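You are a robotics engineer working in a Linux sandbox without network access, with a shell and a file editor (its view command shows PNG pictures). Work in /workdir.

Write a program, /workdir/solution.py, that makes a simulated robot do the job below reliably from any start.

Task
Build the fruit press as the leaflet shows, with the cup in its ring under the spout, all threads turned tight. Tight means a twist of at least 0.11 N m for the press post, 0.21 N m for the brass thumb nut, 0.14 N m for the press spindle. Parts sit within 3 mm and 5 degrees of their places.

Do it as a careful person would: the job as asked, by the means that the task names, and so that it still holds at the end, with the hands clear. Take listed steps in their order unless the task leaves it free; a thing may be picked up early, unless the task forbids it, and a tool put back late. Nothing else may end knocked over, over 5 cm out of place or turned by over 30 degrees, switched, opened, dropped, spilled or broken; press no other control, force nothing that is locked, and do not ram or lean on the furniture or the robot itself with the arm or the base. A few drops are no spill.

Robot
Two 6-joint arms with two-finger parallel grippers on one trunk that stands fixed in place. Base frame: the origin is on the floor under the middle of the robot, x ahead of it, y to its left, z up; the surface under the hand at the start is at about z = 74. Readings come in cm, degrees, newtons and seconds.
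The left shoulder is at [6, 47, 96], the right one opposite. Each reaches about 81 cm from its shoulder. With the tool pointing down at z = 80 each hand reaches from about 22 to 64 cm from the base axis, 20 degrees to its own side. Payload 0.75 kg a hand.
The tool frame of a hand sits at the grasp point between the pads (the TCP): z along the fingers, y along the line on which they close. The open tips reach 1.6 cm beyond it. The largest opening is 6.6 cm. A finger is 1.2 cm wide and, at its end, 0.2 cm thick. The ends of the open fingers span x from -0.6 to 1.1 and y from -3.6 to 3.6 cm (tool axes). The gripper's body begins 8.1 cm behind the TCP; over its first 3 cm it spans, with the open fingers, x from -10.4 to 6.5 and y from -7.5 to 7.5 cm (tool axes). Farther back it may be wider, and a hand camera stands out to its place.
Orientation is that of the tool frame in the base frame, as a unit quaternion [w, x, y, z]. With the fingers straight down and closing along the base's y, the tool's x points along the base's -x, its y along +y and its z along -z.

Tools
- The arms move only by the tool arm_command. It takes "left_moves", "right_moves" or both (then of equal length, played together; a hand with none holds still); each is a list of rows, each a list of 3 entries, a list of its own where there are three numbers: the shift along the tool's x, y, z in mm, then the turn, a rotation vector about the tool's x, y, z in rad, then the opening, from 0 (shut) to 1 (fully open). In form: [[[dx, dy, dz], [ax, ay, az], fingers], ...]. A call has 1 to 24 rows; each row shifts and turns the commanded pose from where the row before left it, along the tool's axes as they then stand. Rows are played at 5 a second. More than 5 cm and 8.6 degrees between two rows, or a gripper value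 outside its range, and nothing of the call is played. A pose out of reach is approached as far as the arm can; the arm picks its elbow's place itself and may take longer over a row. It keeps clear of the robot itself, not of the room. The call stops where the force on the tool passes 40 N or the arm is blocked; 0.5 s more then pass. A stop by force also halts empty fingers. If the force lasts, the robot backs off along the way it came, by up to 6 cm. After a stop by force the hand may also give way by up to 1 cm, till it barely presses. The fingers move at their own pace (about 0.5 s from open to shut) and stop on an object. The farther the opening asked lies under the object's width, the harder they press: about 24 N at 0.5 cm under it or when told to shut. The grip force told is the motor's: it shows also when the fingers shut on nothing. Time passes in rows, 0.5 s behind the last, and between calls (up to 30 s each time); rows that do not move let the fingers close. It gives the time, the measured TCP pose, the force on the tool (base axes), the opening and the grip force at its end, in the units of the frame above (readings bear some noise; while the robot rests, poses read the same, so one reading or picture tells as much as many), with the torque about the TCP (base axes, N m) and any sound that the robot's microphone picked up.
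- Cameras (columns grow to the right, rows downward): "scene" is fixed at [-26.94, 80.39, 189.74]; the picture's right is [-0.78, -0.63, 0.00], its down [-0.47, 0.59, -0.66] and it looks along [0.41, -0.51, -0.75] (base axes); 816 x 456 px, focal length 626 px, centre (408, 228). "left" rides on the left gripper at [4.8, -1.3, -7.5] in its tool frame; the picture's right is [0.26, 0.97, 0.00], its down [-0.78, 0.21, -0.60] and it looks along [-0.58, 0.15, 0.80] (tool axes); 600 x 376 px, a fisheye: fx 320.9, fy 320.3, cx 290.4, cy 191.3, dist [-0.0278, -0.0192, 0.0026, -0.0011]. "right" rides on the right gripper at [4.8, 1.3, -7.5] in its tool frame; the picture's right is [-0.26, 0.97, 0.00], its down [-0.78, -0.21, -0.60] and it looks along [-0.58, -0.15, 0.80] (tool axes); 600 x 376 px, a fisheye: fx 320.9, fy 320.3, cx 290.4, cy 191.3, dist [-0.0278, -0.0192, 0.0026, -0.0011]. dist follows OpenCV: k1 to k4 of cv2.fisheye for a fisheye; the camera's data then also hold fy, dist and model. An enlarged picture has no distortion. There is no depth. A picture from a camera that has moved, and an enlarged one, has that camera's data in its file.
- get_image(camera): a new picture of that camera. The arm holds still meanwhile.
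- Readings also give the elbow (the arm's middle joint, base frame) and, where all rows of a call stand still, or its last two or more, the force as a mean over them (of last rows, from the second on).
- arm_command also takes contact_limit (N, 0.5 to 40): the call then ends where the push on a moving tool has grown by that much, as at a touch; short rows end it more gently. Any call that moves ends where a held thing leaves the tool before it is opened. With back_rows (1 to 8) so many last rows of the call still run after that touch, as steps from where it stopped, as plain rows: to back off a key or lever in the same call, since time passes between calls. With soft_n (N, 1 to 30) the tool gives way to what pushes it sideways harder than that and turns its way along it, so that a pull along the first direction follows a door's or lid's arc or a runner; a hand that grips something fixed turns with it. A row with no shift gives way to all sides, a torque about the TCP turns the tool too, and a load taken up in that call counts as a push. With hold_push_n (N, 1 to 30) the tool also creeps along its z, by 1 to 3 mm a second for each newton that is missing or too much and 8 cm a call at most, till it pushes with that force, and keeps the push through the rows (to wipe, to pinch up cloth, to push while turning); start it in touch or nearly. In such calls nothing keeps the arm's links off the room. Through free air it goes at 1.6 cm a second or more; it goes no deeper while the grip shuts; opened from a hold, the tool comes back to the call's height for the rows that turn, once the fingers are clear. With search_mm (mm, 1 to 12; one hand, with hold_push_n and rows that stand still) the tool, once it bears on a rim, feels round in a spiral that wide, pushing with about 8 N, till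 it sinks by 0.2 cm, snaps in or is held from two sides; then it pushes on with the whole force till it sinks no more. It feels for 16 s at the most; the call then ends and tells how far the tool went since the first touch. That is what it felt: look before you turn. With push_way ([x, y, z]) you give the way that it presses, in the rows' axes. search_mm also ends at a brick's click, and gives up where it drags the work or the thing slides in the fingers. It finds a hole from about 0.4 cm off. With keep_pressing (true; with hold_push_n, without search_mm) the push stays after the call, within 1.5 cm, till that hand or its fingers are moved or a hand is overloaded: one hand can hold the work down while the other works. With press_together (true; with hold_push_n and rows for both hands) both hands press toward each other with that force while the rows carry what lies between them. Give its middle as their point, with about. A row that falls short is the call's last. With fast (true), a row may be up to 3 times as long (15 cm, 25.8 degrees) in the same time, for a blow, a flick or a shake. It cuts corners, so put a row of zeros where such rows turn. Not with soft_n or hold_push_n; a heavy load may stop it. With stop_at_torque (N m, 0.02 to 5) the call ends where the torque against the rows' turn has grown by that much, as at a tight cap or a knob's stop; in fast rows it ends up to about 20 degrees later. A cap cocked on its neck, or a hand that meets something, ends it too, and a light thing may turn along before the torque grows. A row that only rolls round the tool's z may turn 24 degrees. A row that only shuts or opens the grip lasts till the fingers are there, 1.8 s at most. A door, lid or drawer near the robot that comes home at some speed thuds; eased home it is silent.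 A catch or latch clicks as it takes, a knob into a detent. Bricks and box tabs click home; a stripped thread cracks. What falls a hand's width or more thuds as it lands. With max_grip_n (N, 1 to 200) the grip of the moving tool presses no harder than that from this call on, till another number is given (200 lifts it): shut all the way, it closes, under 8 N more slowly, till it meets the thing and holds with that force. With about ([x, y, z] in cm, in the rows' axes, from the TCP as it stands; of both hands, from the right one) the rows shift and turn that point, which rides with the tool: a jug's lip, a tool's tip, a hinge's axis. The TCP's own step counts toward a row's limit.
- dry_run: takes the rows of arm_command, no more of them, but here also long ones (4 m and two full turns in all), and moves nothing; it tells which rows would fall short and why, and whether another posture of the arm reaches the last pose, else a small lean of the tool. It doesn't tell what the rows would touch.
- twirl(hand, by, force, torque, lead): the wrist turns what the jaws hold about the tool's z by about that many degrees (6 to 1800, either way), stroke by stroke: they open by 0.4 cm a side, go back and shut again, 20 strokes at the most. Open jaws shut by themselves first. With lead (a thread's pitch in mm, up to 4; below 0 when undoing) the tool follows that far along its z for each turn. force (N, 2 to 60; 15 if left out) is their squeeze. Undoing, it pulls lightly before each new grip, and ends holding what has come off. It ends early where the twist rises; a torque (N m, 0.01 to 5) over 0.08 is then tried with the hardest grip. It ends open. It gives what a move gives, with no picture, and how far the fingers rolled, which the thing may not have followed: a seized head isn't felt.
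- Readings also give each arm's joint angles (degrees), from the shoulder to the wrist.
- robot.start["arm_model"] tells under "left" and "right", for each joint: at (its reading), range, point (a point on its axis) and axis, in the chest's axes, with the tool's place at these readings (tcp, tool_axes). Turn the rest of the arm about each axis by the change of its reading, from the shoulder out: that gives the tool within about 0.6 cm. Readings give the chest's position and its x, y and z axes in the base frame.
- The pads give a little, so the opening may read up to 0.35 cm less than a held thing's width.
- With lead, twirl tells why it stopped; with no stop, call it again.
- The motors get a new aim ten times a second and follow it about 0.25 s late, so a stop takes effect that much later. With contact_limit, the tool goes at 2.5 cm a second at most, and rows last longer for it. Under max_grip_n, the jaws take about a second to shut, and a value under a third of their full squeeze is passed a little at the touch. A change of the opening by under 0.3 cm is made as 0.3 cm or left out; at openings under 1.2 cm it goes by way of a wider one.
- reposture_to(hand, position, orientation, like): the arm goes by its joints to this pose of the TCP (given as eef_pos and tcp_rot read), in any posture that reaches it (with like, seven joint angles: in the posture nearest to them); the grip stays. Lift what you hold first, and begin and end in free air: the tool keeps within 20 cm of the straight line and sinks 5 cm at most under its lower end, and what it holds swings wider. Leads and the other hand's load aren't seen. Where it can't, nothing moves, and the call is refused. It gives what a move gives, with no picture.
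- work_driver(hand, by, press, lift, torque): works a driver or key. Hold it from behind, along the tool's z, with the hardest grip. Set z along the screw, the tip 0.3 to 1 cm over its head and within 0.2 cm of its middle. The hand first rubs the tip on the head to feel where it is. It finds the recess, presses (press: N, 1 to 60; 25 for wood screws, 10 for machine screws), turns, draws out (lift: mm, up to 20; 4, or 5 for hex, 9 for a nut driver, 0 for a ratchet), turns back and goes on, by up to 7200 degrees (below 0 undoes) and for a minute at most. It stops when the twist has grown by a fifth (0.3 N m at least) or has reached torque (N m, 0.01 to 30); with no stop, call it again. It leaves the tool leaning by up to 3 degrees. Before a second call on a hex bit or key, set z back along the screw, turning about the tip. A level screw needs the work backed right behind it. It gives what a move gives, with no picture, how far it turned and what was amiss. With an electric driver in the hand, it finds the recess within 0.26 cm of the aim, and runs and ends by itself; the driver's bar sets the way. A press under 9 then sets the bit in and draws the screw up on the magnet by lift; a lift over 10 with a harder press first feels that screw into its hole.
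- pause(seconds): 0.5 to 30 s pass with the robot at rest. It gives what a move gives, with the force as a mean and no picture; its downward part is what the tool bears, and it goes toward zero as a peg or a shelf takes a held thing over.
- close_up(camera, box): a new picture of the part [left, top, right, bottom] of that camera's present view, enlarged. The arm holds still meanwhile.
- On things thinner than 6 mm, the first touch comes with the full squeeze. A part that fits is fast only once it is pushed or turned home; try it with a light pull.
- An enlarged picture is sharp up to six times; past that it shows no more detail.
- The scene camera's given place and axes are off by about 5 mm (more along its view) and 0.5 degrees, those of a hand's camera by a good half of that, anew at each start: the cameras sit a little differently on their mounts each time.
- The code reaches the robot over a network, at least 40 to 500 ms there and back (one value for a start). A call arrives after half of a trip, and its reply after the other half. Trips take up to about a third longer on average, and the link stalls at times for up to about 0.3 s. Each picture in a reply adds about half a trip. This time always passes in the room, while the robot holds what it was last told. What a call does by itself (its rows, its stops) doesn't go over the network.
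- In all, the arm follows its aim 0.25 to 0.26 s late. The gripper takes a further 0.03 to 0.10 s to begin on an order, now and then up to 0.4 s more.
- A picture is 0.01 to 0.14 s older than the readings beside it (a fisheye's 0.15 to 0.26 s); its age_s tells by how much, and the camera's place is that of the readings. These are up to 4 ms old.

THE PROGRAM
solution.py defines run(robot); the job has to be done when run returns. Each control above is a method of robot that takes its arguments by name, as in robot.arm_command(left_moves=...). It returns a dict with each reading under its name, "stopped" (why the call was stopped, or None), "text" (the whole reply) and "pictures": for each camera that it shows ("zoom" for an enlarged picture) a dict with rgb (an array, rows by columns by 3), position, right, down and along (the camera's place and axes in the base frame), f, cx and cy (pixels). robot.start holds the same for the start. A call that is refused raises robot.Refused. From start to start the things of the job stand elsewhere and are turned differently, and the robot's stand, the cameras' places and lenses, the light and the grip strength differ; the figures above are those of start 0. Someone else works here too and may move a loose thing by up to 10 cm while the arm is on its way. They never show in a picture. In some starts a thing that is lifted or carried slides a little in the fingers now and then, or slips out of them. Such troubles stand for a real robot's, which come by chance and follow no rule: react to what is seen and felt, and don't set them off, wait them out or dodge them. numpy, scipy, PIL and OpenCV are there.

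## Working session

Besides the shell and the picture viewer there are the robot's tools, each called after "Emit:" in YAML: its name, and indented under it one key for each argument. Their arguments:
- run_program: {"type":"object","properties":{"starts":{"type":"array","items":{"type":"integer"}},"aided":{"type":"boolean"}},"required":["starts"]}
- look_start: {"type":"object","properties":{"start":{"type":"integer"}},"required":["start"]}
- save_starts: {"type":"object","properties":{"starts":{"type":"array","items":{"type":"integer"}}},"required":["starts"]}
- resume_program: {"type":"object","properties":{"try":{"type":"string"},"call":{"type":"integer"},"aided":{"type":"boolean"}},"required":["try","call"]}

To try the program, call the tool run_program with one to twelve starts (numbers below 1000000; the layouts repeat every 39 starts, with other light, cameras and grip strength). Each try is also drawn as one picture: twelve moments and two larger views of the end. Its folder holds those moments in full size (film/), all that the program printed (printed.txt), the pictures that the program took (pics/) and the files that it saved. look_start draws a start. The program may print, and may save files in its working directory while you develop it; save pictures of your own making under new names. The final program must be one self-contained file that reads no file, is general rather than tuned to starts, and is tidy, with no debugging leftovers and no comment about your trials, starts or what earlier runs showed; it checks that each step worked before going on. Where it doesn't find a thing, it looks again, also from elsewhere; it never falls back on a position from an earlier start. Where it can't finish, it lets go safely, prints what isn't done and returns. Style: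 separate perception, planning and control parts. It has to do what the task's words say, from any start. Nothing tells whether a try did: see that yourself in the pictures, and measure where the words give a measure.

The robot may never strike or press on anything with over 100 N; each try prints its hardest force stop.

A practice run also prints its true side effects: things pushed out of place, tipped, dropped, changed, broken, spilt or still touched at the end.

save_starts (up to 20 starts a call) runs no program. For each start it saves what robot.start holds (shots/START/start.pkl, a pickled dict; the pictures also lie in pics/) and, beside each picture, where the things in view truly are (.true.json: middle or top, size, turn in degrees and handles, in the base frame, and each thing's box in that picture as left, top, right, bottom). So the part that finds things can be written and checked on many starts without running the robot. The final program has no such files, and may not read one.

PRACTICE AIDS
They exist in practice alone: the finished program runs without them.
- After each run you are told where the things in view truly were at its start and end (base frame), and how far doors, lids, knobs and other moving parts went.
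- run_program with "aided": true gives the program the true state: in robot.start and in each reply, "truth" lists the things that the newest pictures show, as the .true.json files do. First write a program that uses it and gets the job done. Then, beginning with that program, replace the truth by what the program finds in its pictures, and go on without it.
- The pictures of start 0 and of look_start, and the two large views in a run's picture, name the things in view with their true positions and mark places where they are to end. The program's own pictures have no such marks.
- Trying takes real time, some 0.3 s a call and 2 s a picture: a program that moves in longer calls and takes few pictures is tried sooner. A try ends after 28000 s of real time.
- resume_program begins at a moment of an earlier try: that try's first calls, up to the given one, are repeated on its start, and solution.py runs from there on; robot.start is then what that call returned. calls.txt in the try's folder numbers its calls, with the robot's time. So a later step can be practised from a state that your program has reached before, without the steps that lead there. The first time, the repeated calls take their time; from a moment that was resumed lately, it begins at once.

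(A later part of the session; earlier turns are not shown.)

Emit:
run_program:
  starts: [16,21,23,26,0,8,11,19,25,29,36,34]
  aided: true

```text
start 16: the program ran to its end; ended at 1495 s after 703 calls; force stops 0; side effects: fp spindle is still touched; picture: runs/036_start16/film.png
truly, at the start (base frame, cm): oak stave middle [54.3, 43.5, 79.7], turned -60.0 degrees; oak stave middle [56.5, 39.9, 79.7], turned -60.0 degrees; oak stave middle [58.6, 36.2, 79.7], turned -60.0 degrees; oak stave middle [60.7, 32.6, 79.7], turned -60.0 degrees; oak stave middle [62.8, 29.0, 79.7], turned -60.0 degrees; oak stave middle [59.2, 46.3, 79.7], turned -60.0 degrees; oak stave middle [61.3, 42.7, 79.7], turned -60.0 degrees; oak stave middle [63.4, 39.1, 79.7], turned -60.0 degrees; oak stave middle [65.5, 35.5, 79.7], turned -60.0 degrees; oak stave middle [67.7, 31.8, 79.7], turned -60.0 degrees; basket hoop middle [62.7, -25.3, 74.8], turned 173.0 degrees; pressing ram middle [39.4, 36.2, 79.6], turned -171.0 degrees; press yoke middle [34.0, -23.4, 75.0], turned -96.0 degrees; enamel juice cup middle [34.8, 56.4, 75.7], turned -67.0 degrees; press post middle [47.6, -13.5, 83.7], turned -87.0 degrees; brass thumb nut middle [47.9, -18.4, 77.5], turned -87.0 degrees
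truly, at the end (base frame, cm): oak stave middle [54.3, 43.5, 79.7], turned -60.0 degrees; oak stave middle [56.5, 39.9, 79.7], turned -60.0 degrees; oak stave middle [58.6, 36.2, 79.7], turned -60.0 degrees; oak stave middle [60.7, 32.6, 79.7], turned -60.0 degrees; oak stave middle [62.8, 29.0, 79.7], turned -60.0 degrees; oak stave middle [59.2, 46.3, 79.7], turned -60.0 degrees; oak stave middle [61.3, 42.7, 79.7], turned -60.0 degrees; oak stave middle [63.4, 39.1, 79.7], turned -60.0 degrees; oak stave middle [65.5, 35.5, 79.7], turned -60.0 degrees; oak stave middle [67.7, 31.8, 79.7], turned -60.0 degrees; basket hoop middle [62.7, -25.3, 74.8], turned 173.0 degrees; pressing ram middle [51.0, 10.0, 85.3], turned 99.0 degrees; press yoke middle [51.1, 9.9, 93.2], turned 90.0 degrees; enamel juice cup middle [34.8, 56.4, 75.7], turned -67.0 degrees; press post middle [51.0, 20.8, 87.9], turned -137.0 degrees; brass thumb nut middle [51.0, -0.8, 94.6], turned -1.0 degrees
survey ok 147; ram ok 92; leftpost ok 325; rightpost ok 237; yoke ok 99; 
FAIL leftnut 401 Stuck('no grip brings the nut 1 to its place')
rightnut ok 461; 
FAIL spindle 703 Stuck('does not go in')

start 21: the program ran to its end; ended at 974 s after 376 calls; force stops 0; side effects: none; picture: runs/036_start21/film.png
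truly, at the start (base frame, cm): oak stave middle [50.2, 41.4, 79.7], turned -90.0 degrees; oak stave middle [50.2, 37.2, 79.7], turned -90.0 degrees; oak stave middle [50.2, 33.0, 79.7], turned -90.0 degrees; oak stave middle [50.2, 28.8, 79.7], turned -90.0 degrees; oak stave middle [50.2, 24.6, 79.7], turned -90.0 degrees; oak stave middle [55.8, 41.4, 79.7], turned -90.0 degrees; oak stave middle [55.8, 37.2, 79.7], turned -90.0 degrees; oak stave middle [55.8, 33.0, 79.7], turned -90.0 degrees; oak stave middle [55.8, 28.8, 79.7], turned -90.0 degrees; oak stave middle [55.8, 24.6, 79.7], turned -90.0 degrees; basket hoop middle [59.2, -20.5, 74.8], turned 14.0 degrees; pressing ram middle [72.6, 34.1, 79.6], turned -56.0 degrees; press yoke middle [34.2, -24.7, 75.0], turned -89.0 degrees; enamel juice cup middle [40.3, 45.3, 75.7], turned -89.0 degrees; press post middle [43.8, -12.7, 83.7], turned -88.0 degrees; brass thumb nut middle [44.0, -17.6, 77.5], turned -88.0 degrees
truly, at the end (base frame, cm): oak stave middle [50.2, 41.4, 79.7], turned -90.0 degrees; oak stave middle [50.2, 37.2, 79.7], turned -90.0 degrees; oak stave middle [50.2, 33.0, 79.7], turned -90.0 degrees; oak stave middle [50.2, 28.8, 79.7], turned -90.0 degrees; oak stave middle [50.2, 24.6, 79.7], turned -90.0 degrees; oak stave middle [55.8, 41.4, 79.7], turned -90.0 degrees; oak stave middle [55.8, 37.2, 79.7], turned -90.0 degrees; oak stave middle [55.8, 33.0, 79.7], turned -90.0 degrees; oak stave middle [55.8, 28.8, 79.7], turned -90.0 degrees; oak stave middle [55.8, 24.6, 79.7], turned -90.0 degrees; basket hoop middle [59.2, -20.5, 74.8], turned 14.0 degrees; pressing ram middle [51.1, 4.9, 85.3], turned -135.0 degrees; press yoke middle [34.2, -24.7, 75.0], turned -89.0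 degrees; enamel juice cup middle [38.6, 5.1, 76.9], turned 71.0 degrees; press post middle [51.0, 15.8, 87.9], turned -30.0 degrees; brass thumb nut middle [44.0, -17.6, 77.5], turned -88.0 degrees
survey ok 133; Trying again, since the ram has to be found again: it is no longer where it was.
ram ok 78; 
FAIL leftpost 225 Stuck('the left post does not get tight')
rightpost ok 299; cup ok 50; park ok 10; park ok 7;

start 23: the program ran to its end; ended at 1848 s after 920 calls; force stops 1, the hardest at 40 N; side effects: none; picture: runs/036_start23/film.png
truly, at the start (base frame, cm): oak stave middle [53.6, 41.9, 79.7], turned -99.0 degrees; oak stave middle [53.0, 37.8, 79.7], turned -99.0 degrees; oak stave middle [52.3, 33.6, 79.7], turned -99.0 degrees; oak stave middle [51.6, 29.5, 79.7], turned -99.0 degrees; oak stave middle [50.9, 25.3, 79.7], turned -99.0 degrees; oak stave middle [59.2, 41.0, 79.7], turned -99.0 degrees; oak stave middle [58.5, 36.9, 79.7], turned -99.0 degrees; oak stave middle [57.8, 32.7, 79.7], turned -99.0 degrees; oak stave middle [57.1, 28.6, 79.7], turned -99.0 degrees; oak stave middle [56.5, 24.4, 79.7], turned -99.0 degrees; basket hoop middle [56.4, -28.4, 74.8], turned -36.0 degrees; pressing ram middle [37.7, 30.0, 79.6], turned -80.0 degrees; press yoke middle [30.6, -24.9, 75.0], turned -89.0 degrees; enamel juice cup middle [36.4, 42.1, 75.7], turned -166.0 degrees; press post middle [38.3, -14.4, 83.7], turned -88.0 degrees; brass thumb nut middle [38.5, -19.3, 77.5], turned -88.0 degrees
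truly, at the end (base frame, cm): oak stave middle [53.6, 41.9, 79.7], turned -99.0 degrees; oak stave middle [53.0, 37.8, 79.7], turned -99.0 degrees; oak stave middle [52.3, 33.6, 79.7], turned -99.0 degrees; oak stave middle [51.6, 29.5, 79.7], turned -99.0 degrees; oak stave middle [50.9, 25.3, 79.7], turned -99.0 degrees; oak stave middle [59.2, 41.0, 79.7], turned -99.0 degrees; oak stave middle [58.5, 36.9, 79.7], turned -99.0 degrees; oak stave middle [57.8, 32.7, 79.7], turned -99.0 degrees; oak stave middle [57.1, 28.6, 79.7], turned -99.0 degrees; oak stave middle [56.5, 24.4, 79.7], turned -99.0 degrees; basket hoop middle [56.4, -28.4, 74.8], turned -36.0 degrees; pressing ram middle [46.0, 4.8, 85.3], turned 79.0 degrees; press yoke middle [46.1, 5.1, 93.2], turned -90.0 degrees; enamel juice cup middle [33.8, 4.9, 76.9], turned -6.0 degrees; press post middle [46.0, 15.8, 87.9], turned 177.0 degrees; brass thumb nut middle [46.0, -5.8, 94.6], turned -40.0 degrees
survey ok 132; Trying again, since the ram has to be found again: it is no longer where it was.
ram ok 78; leftpost ok 337; rightpost ok 238; yoke ok 40;    STOP 563 stopped in row 4 (left hand): the torque grew by the amount asked; the commanded pose is now the measured one
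   STOP 568 stopped in row 10 (left hand): the torque grew by the amount asked; the commanded pose is now the measured one
   STOP 573 stopped in row 10 (left hand): the torque grew by the amount asked; the commanded pose is now the measured one
leftnut ok 400;    STOP 737 stopped in row 4 (right hand): the torque grew by the amount asked; the commanded pose is now the measured one
rightnut ok 331; spindle ok 41;    STOP 887 stopped in row 4 (left hand): the force on the tool passed its limit at 40 N (the readings are from after the stop); the commanded pose is now the measured one
crank ok 182; cup ok 41; park ok 9; park ok 6;

start 26: the program ran to its end; ended at 615 s after 252 calls; force stops 0; side effects: none; picture: runs/036_start26/film.png
truly, at the start (base frame, cm): oak stave middle [57.2, 49.4, 79.7], turned -91.0 degrees; oak stave middle [57.1, 45.2, 79.7], turned -91.0 degrees; oak stave middle [57.0, 41.0, 79.7], turned -91.0 degrees; oak stave middle [57.0, 36.8, 79.7], turned -91.0 degrees; oak stave middle [56.9, 32.6, 79.7], turned -91.0 degrees; oak stave middle [62.8, 49.2, 79.7], turned -91.0 degrees; oak stave middle [62.7, 45.0, 79.7], turned -91.0 degrees; oak stave middle [62.6, 40.9, 79.7], turned -91.0 degrees; oak stave middle [62.6, 36.7, 79.7], turned -91.0 degrees; oak stave middle [62.5, 32.5, 79.7], turned -91.0 degrees; basket hoop middle [62.0, -22.7, 74.8], turned -176.0 degrees; pressing ram middle [39.2, 32.9, 79.6], turned 87.0 degrees; press yoke middle [36.9, -18.1, 75.0], turned -88.0 degrees; enamel juice cup middle [36.9, 51.4, 75.7], turned 149.0 degrees; press post middle [45.2, -10.2, 83.7], turned -90.0 degrees; brass thumb nut middle [45.2, -15.1, 77.5], turned -90.0 degrees
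truly, at the end (base frame, cm): oak stave middle [57.2, 49.4, 79.7], turned -91.0 degrees; oak stave middle [57.1, 45.2, 79.7], turned -91.0 degrees; oak stave middle [57.0, 41.0, 79.7], turned -91.0 degrees; oak stave middle [57.0, 36.8, 79.7], turned -91.0 degrees; oak stave middle [56.9, 32.6, 79.7], turned -91.0 degrees; oak stave middle [62.8, 49.2, 79.7], turned -91.0 degrees; oak stave middle [62.7, 45.0, 79.7], turned -91.0 degrees; oak stave middle [62.6, 40.9, 79.7], turned -91.0 degrees; oak stave middle [62.6, 36.7, 79.7], turned -91.0 degrees; oak stave middle [62.5, 32.5, 79.7], turned -91.0 degrees; basket hoop middle [62.0, -22.7, 74.8], turned -176.0 degrees; pressing ram middle [51.1, 10.0, 85.3], turned 66.0 degrees; press yoke middle [36.9, -18.1, 75.0], turned -88.0 degrees; enamel juice cup middle [38.9, 9.9, 76.9], turned -137.0 degrees; press post middle [45.2, -10.1, 83.7], turned -81.0 degrees; brass thumb nut middle [45.2, -15.1, 77.5], turned -90.0 degrees
survey ok 148; ram ok 72; Trying again, since the post 1 has to be found again: it has left the fingers.

FAIL leftpost 108 h
    findings = [find_shape(pictures, world.shape_of(part), bench, taken, yaws=yaws)]
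                ~~~~~~~~~~^^^^^^^^^^^^^^^^^^^^^^^^^^^^^^^^^^^^^^^^^^^^^^^^^^^^^^^^^
  File "solution.py", line 1100, in find_shape
    leads += [(*lead, picture) for lead in likely_places(picture, shape, area, yaws, level, count=3)]
                                           ~~~~~~~~~~~~~^^^^^^^^^^^^^^^^^^^^^^^^^^^^^^^^^^^^^^^^^^^^
  File "solution.py", line 865, in likely_places
    border = int(norm(np.vstack([keys[:, :2], spots[:, :2]]), axis=1).max() / cell) + 2
                                              ~~~~~^^^^^^^
IndexError: too many indices for array: array is 1-dimensional, but 2 were indexed

rightpost ok 284; cup ok 55; park ok 10; park ok 4;

start 0: the program ran to its end; ended at 1952 s after 800 calls; force stops 0; side effects: none; picture: runs/036_start0/film.png
truly, at the start (base frame, cm): oak stave middle [44.0, 48.4, 79.7], turned -76.0 degrees; oak stave middle [45.1, 44.3, 79.7], turned -76.0 degrees; oak stave middle [46.1, 40.3, 79.7], turned -76.0 degrees; oak stave middle [47.2, 36.2, 79.7], turned -76.0 degrees; oak stave middle [48.2, 32.1, 79.7], turned -76.0 degrees; oak stave middle [49.5, 49.8, 79.7], turned -76.0 degrees; oak stave middle [50.5, 45.7, 79.7], turned -76.0 degrees; oak stave middle [51.5, 41.7, 79.7], turned -76.0 degrees; oak stave middle [52.6, 37.6, 79.7], turned -76.0 degrees; oak stave middle [53.6, 33.5, 79.7], turned -76.0 degrees; basket hoop middle [51.3, -21.3, 74.8], turned 102.0 degrees; pressing ram middle [30.8, 37.5, 79.6], turned -67.0 degrees; press yoke middle [25.4, -22.2, 75.0], turned -88.0 degrees; enamel juice cup middle [33.9, 51.6, 75.7], turned -143.0 degrees; press post middle [33.6, -12.8, 83.7], turned -89.0 degrees; brass thumb nut middle [33.7, -17.7, 77.5], turned -89.0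 degrees
truly, at the end (base frame, cm): oak stave middle [44.0, 48.4, 79.7], turned -76.0 degrees; oak stave middle [45.1, 44.3, 79.7], turned -76.0 degrees; oak stave middle [46.1, 40.3, 79.7], turned -76.0 degrees; oak stave middle [47.2, 36.2, 79.7], turned -76.0 degrees; oak stave middle [48.2, 32.1, 79.7], turned -76.0 degrees; oak stave middle [49.5, 49.8, 79.7], turned -76.0 degrees; oak stave middle [50.5, 45.7, 79.7], turned -76.0 degrees; oak stave middle [51.5, 41.7, 79.7], turned -76.0 degrees; oak stave middle [52.6, 37.6, 79.7], turned -76.0 degrees; oak stave middle [53.6, 33.5, 79.7], turned -76.0 degrees; basket hoop middle [51.3, -21.3, 74.8], turned 102.0 degrees; pressing ram middle [41.0, 10.0, 85.3], turned -67.0 degrees; press yoke middle [41.1, 10.0, 93.2], turned -90.0 degrees; enamel juice cup middle [28.6, 9.9, 76.9], turned 17.0 degrees; press post middle [41.0, 20.8, 87.9], turned -175.0 degrees; brass thumb nut middle [41.0, 20.8, 94.6], turned -58.0 degrees
survey ok 163; ram ok 66; leftpost ok 383; rightpost ok 294; yoke ok 57;    STOP 560 stopped in row 4 (left hand): the torque grew by the amount asked; the commanded pose is now the measured one
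   STOP 565 stopped in row 4 (left hand): the torque grew by the amount asked; the commanded pose is now the measured one
leftnut ok 451;    STOP 721 stopped in row 4 (right hand): the torque grew by the amount asked; the commanded pose is now the measured one
   STOP 726 stopped in row 3 (right hand): the torque grew by the amount asked; the commanded pose is now the measured one
   STOP 731 stopped in row 3 (right hand): the torque grew by the amount asked; the commanded pose is now the measured one
   STOP 736 stopped in row 4 (right hand): the torque grew by the amount asked; the commanded pose is now the measured one
rightnut ok 400; 
FAIL spindle 770 Stuck('the spindle is not seen in its place')
cup ok 58; park ok 10; park ok 7;

start 8: the program ran to its end; ended at 2210 s after 988 calls; force stops 0; side effects: none; picture: runs/036_start8/film.png
truly, at the start (base frame, cm): oak stave middle [60.8, 41.1, 79.7], turned -105.0 degrees; oak stave middle [59.7, 37.1, 79.7], turned -105.0 degrees; oak stave middle [58.6, 33.0, 79.7], turned -105.0 degrees; oak stave middle [57.5, 29.0, 79.7], turned -105.0 degrees; oak stave middle [56.3, 24.9, 79.7], turned -105.0 degrees; oak stave middle [66.2, 39.6, 79.7], turned -105.0 degrees; oak stave middle [65.1, 35.6, 79.7], turned -105.0 degrees; oak stave middle [64.0, 31.5, 79.7], turned -105.0 degrees; oak stave middle [62.9, 27.5, 79.7], turned -105.0 degrees; oak stave middle [61.7, 23.4, 79.7], turned -105.0 degrees; basket hoop middle [61.6, -30.9, 74.8], turned -92.0 degrees; pressing ram middle [41.3, 26.2, 79.6], turned -95.0 degrees; press yoke middle [36.6, -26.1, 75.0], turned -84.0 degrees; enamel juice cup middle [36.3, 41.1, 75.7], turned 119.0 degrees; press post middle [46.0, -13.3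, 83.7], turned -91.0 degrees; brass thumb nut middle [45.9, -18.2, 77.5], turned -91.0 degrees
truly, at the end (base frame, cm): oak stave middle [60.8, 41.1, 79.7], turned -105.0 degrees; oak stave middle [59.7, 37.1, 79.7], turned -105.0 degrees; oak stave middle [58.6, 33.0, 79.7], turned -105.0 degrees; oak stave middle [57.5, 29.0, 79.7], turned -105.0 degrees; oak stave middle [56.3, 24.9, 79.7], turned -105.0 degrees; oak stave middle [66.2, 39.6, 79.7], turned -105.0 degrees; oak stave middle [65.1, 35.6, 79.7], turned -105.0 degrees; oak stave middle [64.0, 31.5, 79.7], turned -105.0 degrees; oak stave middle [62.9, 27.5, 79.7], turned -105.0 degrees; oak stave middle [61.7, 23.4, 79.7], turned -105.0 degrees; basket hoop middle [61.6, -30.9, 74.8], turned -92.0 degrees; pressing ram middle [51.1, 4.8, 85.3], turned -5.0 degrees; press yoke middle [51.0, 5.1, 93.2], turned 90.0 degrees; enamel juice cup middle [38.9, 5.3, 76.9], turned -81.0 degrees; press post middle [51.0, 15.8, 87.9], turned -78.0 degrees; brass thumb nut middle [51.0, 15.8, 94.6], turned -50.0 degrees
survey ok 144; ram ok 73; leftpost ok 461; rightpost ok 264; yoke ok 62; 
FAIL leftnut 655 Stuck('the left nut does not get tight')
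   STOP 802 stopped in row 7 (right hand): the torque grew by the amount asked; the commanded pose is now the measured one
   STOP 807 stopped in row 7 (right hand): the torque grew by the amount asked; the commanded pose is now the measured one
   STOP 812 stopped in row 7 (right hand): the torque grew by the amount asked; the commanded pose is now the measured one
   STOP 817 stopped in row 8 (right hand): the torque grew by the amount asked; the commanded pose is now the measured one
   STOP 822 stopped in row 8 (right hand): the torque grew by the amount asked; the commanded pose is now the measured one
rightnut ok 396; spindle ok 40; crank ok 182; cup ok 45; park ok 9; park ok 7;

start 11: the program ran to its end; ended at 264 s after 101 calls; force stops 0; side effects: fp post is still touched; picture: runs/036_start11/film.png
truly, at the start (base frame, cm): oak stave middle [55.1, 42.2, 79.7], turned -88.0 degrees; oak stave middle [55.3, 38.0, 79.7], turned -88.0 degrees; oak stave middle [55.4, 33.8, 79.7], turned -88.0 degrees; oak stave middle [55.5, 29.6, 79.7], turned -88.0 degrees; oak stave middle [55.7, 25.4, 79.7], turned -88.0 degrees; oak stave middle [60.7, 42.4, 79.7], turned -88.0 degrees; oak stave middle [60.9, 38.2, 79.7], turned -88.0 degrees; oak stave middle [61.0, 34.0, 79.7], turned -88.0 degrees; oak stave middle [61.1, 29.8, 79.7], turned -88.0 degrees; oak stave middle [61.3, 25.6, 79.7], turned -88.0 degrees; basket hoop middle [68.6, -26.3, 74.8], turned 105.0 degrees; pressing ram middle [43.6, 39.4, 79.6], turned -154.0 degrees; press yoke middle [38.9, -31.8, 75.0], turned -96.0 degrees; enamel juice cup middle [71.3, 30.1, 75.7], turned 21.0 degrees; press post middle [49.7, -13.9, 83.7], turned -96.0 degrees; brass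 thumb nut middle [49.2, -18.8, 77.5], turned -96.0 degrees
truly, at the end (base frame, cm): oak stave middle [55.1, 42.2, 79.7], turned -88.0 degrees; oak stave middle [55.3, 38.0, 79.7], turned -88.0 degrees; oak stave middle [55.4, 33.8, 79.7], turned -88.0 degrees; oak stave middle [55.5, 29.6, 79.7], turned -88.0 degrees; oak stave middle [55.7, 25.4, 79.7], turned -88.0 degrees; oak stave middle [60.7, 42.4, 79.7], turned -88.0 degrees; oak stave middle [60.9, 38.2, 79.7], turned -88.0 degrees; oak stave middle [61.0, 34.0, 79.7], turned -88.0 degrees; oak stave middle [61.1, 29.8, 79.7], turned -88.0 degrees; oak stave middle [61.3, 25.6, 79.7], turned -88.0 degrees; basket hoop middle [68.6, -26.3, 74.8], turned 105.0 degrees; pressing ram middle [56.1, 4.9, 85.3], turned 46.0 degrees; press yoke middle [38.9, -31.8, 75.0], turned -96.0 degrees; enamel juice cup middle [71.3, 30.1, 75.7], turned 21.0 degrees; press post middle [52.1, -12.1, 84.5], turned -73.0 degrees; brass thumb nut middle [49.9, -18.9, 77.5], turned -97.0 degrees
survey ok 144; ram ok 79;    STOP 100 stopped in row 10 (left hand): the arm was blocked; the commanded pose is now the measured one

FAIL leftpost 100 Stuck('the left arm was stopped on its way')

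start 19: the program ran to its end; ended at 1941 s after 904 calls; force stops 0; side effects: none; picture: runs/036_start19/film.png
truly, at the start (base frame, cm): oak stave middle [57.6, 30.8, 79.7], turned -89.0 degrees; oak stave middle [57.7, 26.6, 79.7], turned -89.0 degrees; oak stave middle [57.8, 22.4, 79.7], turned -89.0 degrees; oak stave middle [57.9, 18.2, 79.7], turned -89.0 degrees; oak stave middle [58.0, 14.0, 79.7], turned -89.0 degrees; oak stave middle [63.2, 30.9, 79.7], turned -89.0 degrees; oak stave middle [63.3, 26.7, 79.7], turned -89.0 degrees; oak stave middle [63.4, 22.5, 79.7], turned -89.0 degrees; oak stave middle [63.5, 18.3, 79.7], turned -89.0 degrees; oak stave middle [63.6, 14.1, 79.7], turned -89.0 degrees; basket hoop middle [60.6, -27.3, 74.8], turned 92.0 degrees; pressing ram middle [36.5, 21.4, 79.6], turned -88.0 degrees; press yoke middle [34.5, -48.9, 75.0], turned 77.0 degrees; enamel juice cup middle [39.4, 39.0, 75.7], turned -65.0 degrees; press post middle [44.2, -24.5, 83.7], turned -89.0 degrees; brass thumb nut middle [44.2, -29.4, 77.5], turned -89.0 degrees
truly, at the end (base frame, cm): oak stave middle [57.6, 30.8, 79.7], turned -89.0 degrees; oak stave middle [57.7, 26.6, 79.7], turned -89.0 degrees; oak stave middle [57.8, 22.4, 79.7], turned -89.0 degrees; oak stave middle [57.9, 18.2, 79.7], turned -89.0 degrees; oak stave middle [58.0, 14.0, 79.7], turned -89.0 degrees; oak stave middle [63.2, 30.9, 79.7], turned -89.0 degrees; oak stave middle [63.3, 26.7, 79.7], turned -89.0 degrees; oak stave middle [63.4, 22.5, 79.7], turned -89.0 degrees; oak stave middle [63.5, 18.3, 79.7], turned -89.0 degrees; oak stave middle [63.6, 14.1, 79.7], turned -89.0 degrees; basket hoop middle [60.6, -27.3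, 74.8], turned 92.0 degrees; pressing ram middle [51.0, -5.1, 85.3], turned 32.0 degrees; press yoke middle [51.0, -4.9, 93.2], turned -90.0 degrees; enamel juice cup middle [38.9, -5.1, 76.9], turned 46.0 degrees; press post middle [51.0, -15.8, 87.9], turned 31.0 degrees; brass thumb nut middle [51.0, 5.8, 94.6], turned -76.0 degrees
survey ok 118; ram ok 70; leftpost ok 316; rightpost ok 327; yoke ok 76;    STOP 614 stopped in row 5 (left hand): the torque grew by the amount asked; the commanded pose is now the measured one
   STOP 619 stopped in row 5 (left hand): the torque grew by the amount asked; the commanded pose is now the measured one
leftnut ok 387; 
FAIL rightnut 834 Stuck('the right nut does not get tight')
spindle ok 50; 
FAIL crank 875 Stuck('the spindle is not seen in its place')
cup ok 47; park ok 7; park ok 9;

start 25: the program ran to its end; ended at 2096 s after 940 calls; force stops 0; side effects: none; picture: runs/036_start25/film.png
truly, at the start (base frame, cm): oak stave middle [60.8, 45.8, 79.7], turned -125.0 degrees; oak stave middle [58.4, 42.3, 79.7], turned -125.0 degrees; oak stave middle [56.0, 38.8, 79.7], turned -125.0 degrees; oak stave middle [53.6, 35.4, 79.7], turned -125.0 degrees; oak stave middle [51.2, 31.9, 79.7], turned -125.0 degrees; oak stave middle [65.4, 42.6, 79.7], turned -125.0 degrees; oak stave middle [63.0, 39.1, 79.7], turned -125.0 degrees; oak stave middle [60.6, 35.7, 79.7], turned -125.0 degrees; oak stave middle [58.2, 32.2, 79.7], turned -125.0 degrees; oak stave middle [55.8, 28.7, 79.7], turned -125.0 degrees; basket hoop middle [58.0, -14.0, 74.8], turned 17.0 degrees; pressing ram middle [32.9, 46.5, 79.6], turned -103.0 degrees; press yoke middle [32.6, -21.9, 75.0], turned -89.0 degrees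; enamel juice cup middle [56.6, 55.7, 75.7], turned 153.0 degrees; press post middle [38.8, -9.9, 83.7], turned -89.0 degrees; brass thumb nut middle [38.9, -14.8, 77.5], turned -89.0 degrees
truly, at the end (base frame, cm): oak stave middle [60.8, 45.8, 79.7], turned -125.0 degrees; oak stave middle [58.4, 42.3, 79.7], turned -125.0 degrees; oak stave middle [56.0, 38.8, 79.7], turned -125.0 degrees; oak stave middle [53.6, 35.4, 79.7], turned -125.0 degrees; oak stave middle [51.2, 31.9, 79.7], turned -125.0 degrees; oak stave middle [65.4, 42.6, 79.7], turned -125.0 degrees; oak stave middle [63.0, 39.1, 79.7], turned -125.0 degrees; oak stave middle [60.6, 35.7, 79.7], turned -125.0 degrees; oak stave middle [58.2, 32.2, 79.7], turned -125.0 degrees; oak stave middle [55.8, 28.7, 79.7], turned -125.0 degrees; basket hoop middle [58.0, -14.0, 74.8], turned 17.0 degrees; pressing ram middle [46.1, 10.1, 85.3], turned -124.0 degrees; press yoke middle [46.1, 9.9, 93.2], turned 90.0 degrees; enamel juice cup middle [55.6, 55.5, 75.7], turned 154.0 degrees; press post middle [46.0, 20.8, 87.9], turned 169.0 degrees; brass thumb nut middle [46.0, 20.8, 94.6], turned -40.0 degrees
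survey ok 133; ram ok 72; leftpost ok 353; rightpost ok 284; yoke ok 85;    STOP 505 stopped in row 3 (left hand): the held thing left the tool; the commanded pose is now the measured one
   STOP 539 stopped in row 6 (left hand): the torque grew by the amount asked; the commanded pose is now the measured one
   STOP 544 stopped in row 6 (left hand): the torque grew by the amount asked; the commanded pose is now the measured one
leftnut ok 372; rightnut ok 506; spindle ok 45; crank ok 208;    STOP 939 stopped in row 5 (left hand): the held thing left the tool; the commanded pose is now the measured one

FAIL cup 939 Stuck('the left arm was stopped on its way')

start 29: the program ran to its end; ended at 1841 s after 895 calls; force stops 1, the hardest at 40 N; side effects: none; picture: runs/036_start29/film.png
truly, at the start (base frame, cm): oak stave middle [49.6, 48.1, 79.7], turned -87.0 degrees; oak stave middle [49.8, 43.9, 79.7], turned -87.0 degrees; oak stave middle [50.1, 39.7, 79.7], turned -87.0 degrees; oak stave middle [50.4, 35.5, 79.7], turned -87.0 degrees; oak stave middle [50.6, 31.3, 79.7], turned -87.0 degrees; oak stave middle [55.2, 48.4, 79.7], turned -87.0 degrees; oak stave middle [55.4, 44.2, 79.7], turned -87.0 degrees; oak stave middle [55.7, 40.0, 79.7], turned -87.0 degrees; oak stave middle [55.9, 35.8, 79.7], turned -87.0 degrees; oak stave middle [56.2, 31.6, 79.7], turned -87.0 degrees; basket hoop middle [57.6, -17.7, 74.8], turned 11.0 degrees; pressing ram middle [34.5, 34.4, 79.6], turned -59.0 degrees; press yoke middle [29.6, -24.0, 75.0], turned -85.0 degrees; enamel juice cup middle [40.5, 49.3, 75.7], turned 94.0 degrees; press post middle [38.0, -7.7, 83.7], turned -85.0 degrees; brass thumb nut middle [38.4, -12.5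, 77.5], turned -85.0 degrees
truly, at the end (base frame, cm): oak stave middle [49.6, 48.1, 79.7], turned -87.0 degrees; oak stave middle [49.8, 43.9, 79.7], turned -87.0 degrees; oak stave middle [50.1, 39.7, 79.7], turned -87.0 degrees; oak stave middle [50.4, 35.5, 79.7], turned -87.0 degrees; oak stave middle [50.6, 31.3, 79.7], turned -87.0 degrees; oak stave middle [55.2, 48.4, 79.7], turned -87.0 degrees; oak stave middle [55.4, 44.2, 79.7], turned -87.0 degrees; oak stave middle [55.7, 40.0, 79.7], turned -87.0 degrees; oak stave middle [55.9, 35.8, 79.7], turned -87.0 degrees; oak stave middle [56.2, 31.6, 79.7], turned -87.0 degrees; basket hoop middle [57.6, -17.7, 74.8], turned 11.0 degrees; pressing ram middle [46.0, 10.0, 85.3], turned -69.0 degrees; press yoke middle [46.0, 10.1, 93.2], turned -90.0 degrees; enamel juice cup middle [33.8, 10.0, 76.9], turned -107.0 degrees; press post middle [46.0, 20.8, 87.9], turned -19.0 degrees; brass thumb nut middle [46.0, 20.8, 94.6], turned -24.0 degrees
survey ok 133; Trying again, since the ram has to be found again: the fingers missed it.
ram ok 81; leftpost ok 297; rightpost ok 320; yoke ok 56;    STOP 596 stopped in row 4 (left hand): the torque grew by the amount asked; the commanded pose is now the measured one
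leftnut ok 389; rightnut ok 295; spindle ok 42;    STOP 863 stopped in row 4 (left hand): the force on the tool passed its limit at 40 N (the readings are from after the stop); the commanded pose is now the measured one
crank ok 157; cup ok 42; park ok 9; park ok 7;

start 36: the program ran to its end; ended at 219 s after 86 calls; force stops 0; side effects: fp ram is still touched; picture: runs/036_start36/film.png
truly, at the start (base frame, cm): oak stave middle [35.0, 41.0, 79.7], turned -91.0 degrees; oak stave middle [35.0, 36.8, 79.7], turned -91.0 degrees; oak stave middle [34.9, 32.6, 79.7], turned -91.0 degrees; oak stave middle [34.8, 28.4, 79.7], turned -91.0 degrees; oak stave middle [34.7, 24.2, 79.7], turned -91.0 degrees; oak stave middle [40.6, 40.9, 79.7], turned -91.0 degrees; oak stave middle [40.6, 36.7, 79.7], turned -91.0 degrees; oak stave middle [40.5, 32.5, 79.7], turned -91.0 degrees; oak stave middle [40.4, 28.3, 79.7], turned -91.0 degrees; oak stave middle [40.3, 24.1, 79.7], turned -91.0 degrees; basket hoop middle [51.8, -29.4, 74.8], turned 164.0 degrees; pressing ram middle [62.9, 10.0, 79.6], turned 149.0 degrees; press yoke middle [23.5, -23.2, 75.0], turned -89.0 degrees; enamel juice cup middle [25.0, 37.2, 75.7], turned -167.0 degrees; press post middle [37.1, -13.0, 83.7], turned -95.0 degrees; brass thumb nut middle [36.7, -17.9, 77.5], turned -95.0 degrees
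truly, at the end (base frame, cm): oak stave middle [35.0, 41.0, 79.7], turned -91.0 degrees; oak stave middle [35.0, 36.8, 79.7], turned -91.0 degrees; oak stave middle [34.9, 32.6, 79.7], turned -91.0 degrees; oak stave middle [34.8, 28.4, 79.7], turned -91.0 degrees; oak stave middle [34.7, 24.2, 79.7], turned -91.0 degrees; oak stave middle [40.6, 40.9, 79.7], turned -91.0 degrees; oak stave middle [40.6, 36.7, 79.7], turned -91.0 degrees; oak stave middle [40.5, 32.5, 79.7], turned -91.0 degrees; oak stave middle [40.4, 28.3, 79.7], turned -91.0 degrees; oak stave middle [40.3, 24.1, 79.7], turned -91.0 degrees; basket hoop middle [51.8, -29.4, 74.8], turned 164.0 degrees; pressing ram middle [39.6, 3.4, 97.6], turned 38.0 degrees; press yoke middle [23.5, -23.2, 75.0], turned -89.0 degrees; enamel juice cup middle [25.0, 37.2, 75.7], turned -167.0 degrees; press post middle [37.1, -13.0, 83.7], turned -95.0 degrees; brass thumb nut middle [36.7, -17.9, 77.5], turned -95.0 degrees
survey ok 136; Trying again, since the ram has to be found again: it is no longer where it was.

FAIL ram 86 Stuck('the ram is not seen in the hand')

start 34: the program ran to its end; ended at 954 s after 365 calls; force stops 0; side effects: none; picture: runs/036_start34/film.png
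truly, at the start (base frame, cm): oak stave middle [39.5, 52.5, 79.7], turned -92.0 degrees; oak stave middle [39.4, 48.3, 79.7], turned -92.0 degrees; oak stave middle [39.3, 44.1, 79.7], turned -92.0 degrees; oak stave middle [39.2, 39.9, 79.7], turned -92.0 degrees; oak stave middle [39.1, 35.7, 79.7], turned -92.0 degrees; oak stave middle [45.1, 52.3, 79.7], turned -92.0 degrees; oak stave middle [45.0, 48.1, 79.7], turned -92.0 degrees; oak stave middle [44.9, 43.9, 79.7], turned -92.0 degrees; oak stave middle [44.8, 39.7, 79.7], turned -92.0 degrees; oak stave middle [44.7, 35.5, 79.7], turned -92.0 degrees; basket hoop middle [51.4, -10.1, 74.8], turned 174.0 degrees; pressing ram middle [27.9, 40.1, 79.6], turned -108.0 degrees; press yoke middle [24.8, -15.2, 75.0], turned -84.0 degrees; enamel juice cup middle [39.2, 63.2, 75.7], turned 60.0 degrees; press post middle [33.4, -6.0, 83.7], turned -91.0 degrees; brass thumb nut middle [33.4, -10.9, 77.5], turned -91.0 degrees
truly, at the end (base frame, cm): oak stave middle [39.5, 52.5, 79.7], turned -92.0 degrees; oak stave middle [39.4, 48.3, 79.7], turned -92.0 degrees; oak stave middle [39.3, 44.1, 79.7], turned -92.0 degrees; oak stave middle [39.2, 39.9, 79.7], turned -92.0 degrees; oak stave middle [39.1, 35.7, 79.7], turned -92.0 degrees; oak stave middle [45.1, 52.3, 79.7], turned -92.0 degrees; oak stave middle [45.0, 48.1, 79.7], turned -92.0 degrees; oak stave middle [44.9, 43.9, 79.7], turned -92.0 degrees; oak stave middle [44.8, 39.7, 79.7], turned -92.0 degrees; oak stave middle [44.7, 35.5, 79.7], turned -92.0 degrees; basket hoop middle [51.4, -10.1, 74.8], turned 174.0 degrees; pressing ram middle [41.1, 15.1, 85.3], turned -109.0 degrees; press yoke middle [24.8, -15.2, 75.0], turned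 -84.0 degrees; enamel juice cup middle [28.7, 14.9, 76.9], turned -142.0 degrees; press post middle [41.0, 25.8, 87.9], turned -70.0 degrees; brass thumb nut middle [33.4, -10.9, 77.5], turned -91.0 degrees
survey ok 155; ram ok 74; leftpost ok 348; rightpost ok 289; 
FAIL yoke 338 Stuck('no grip brings the yoke to its place')
cup ok 56; park ok 11; park ok 7;
```

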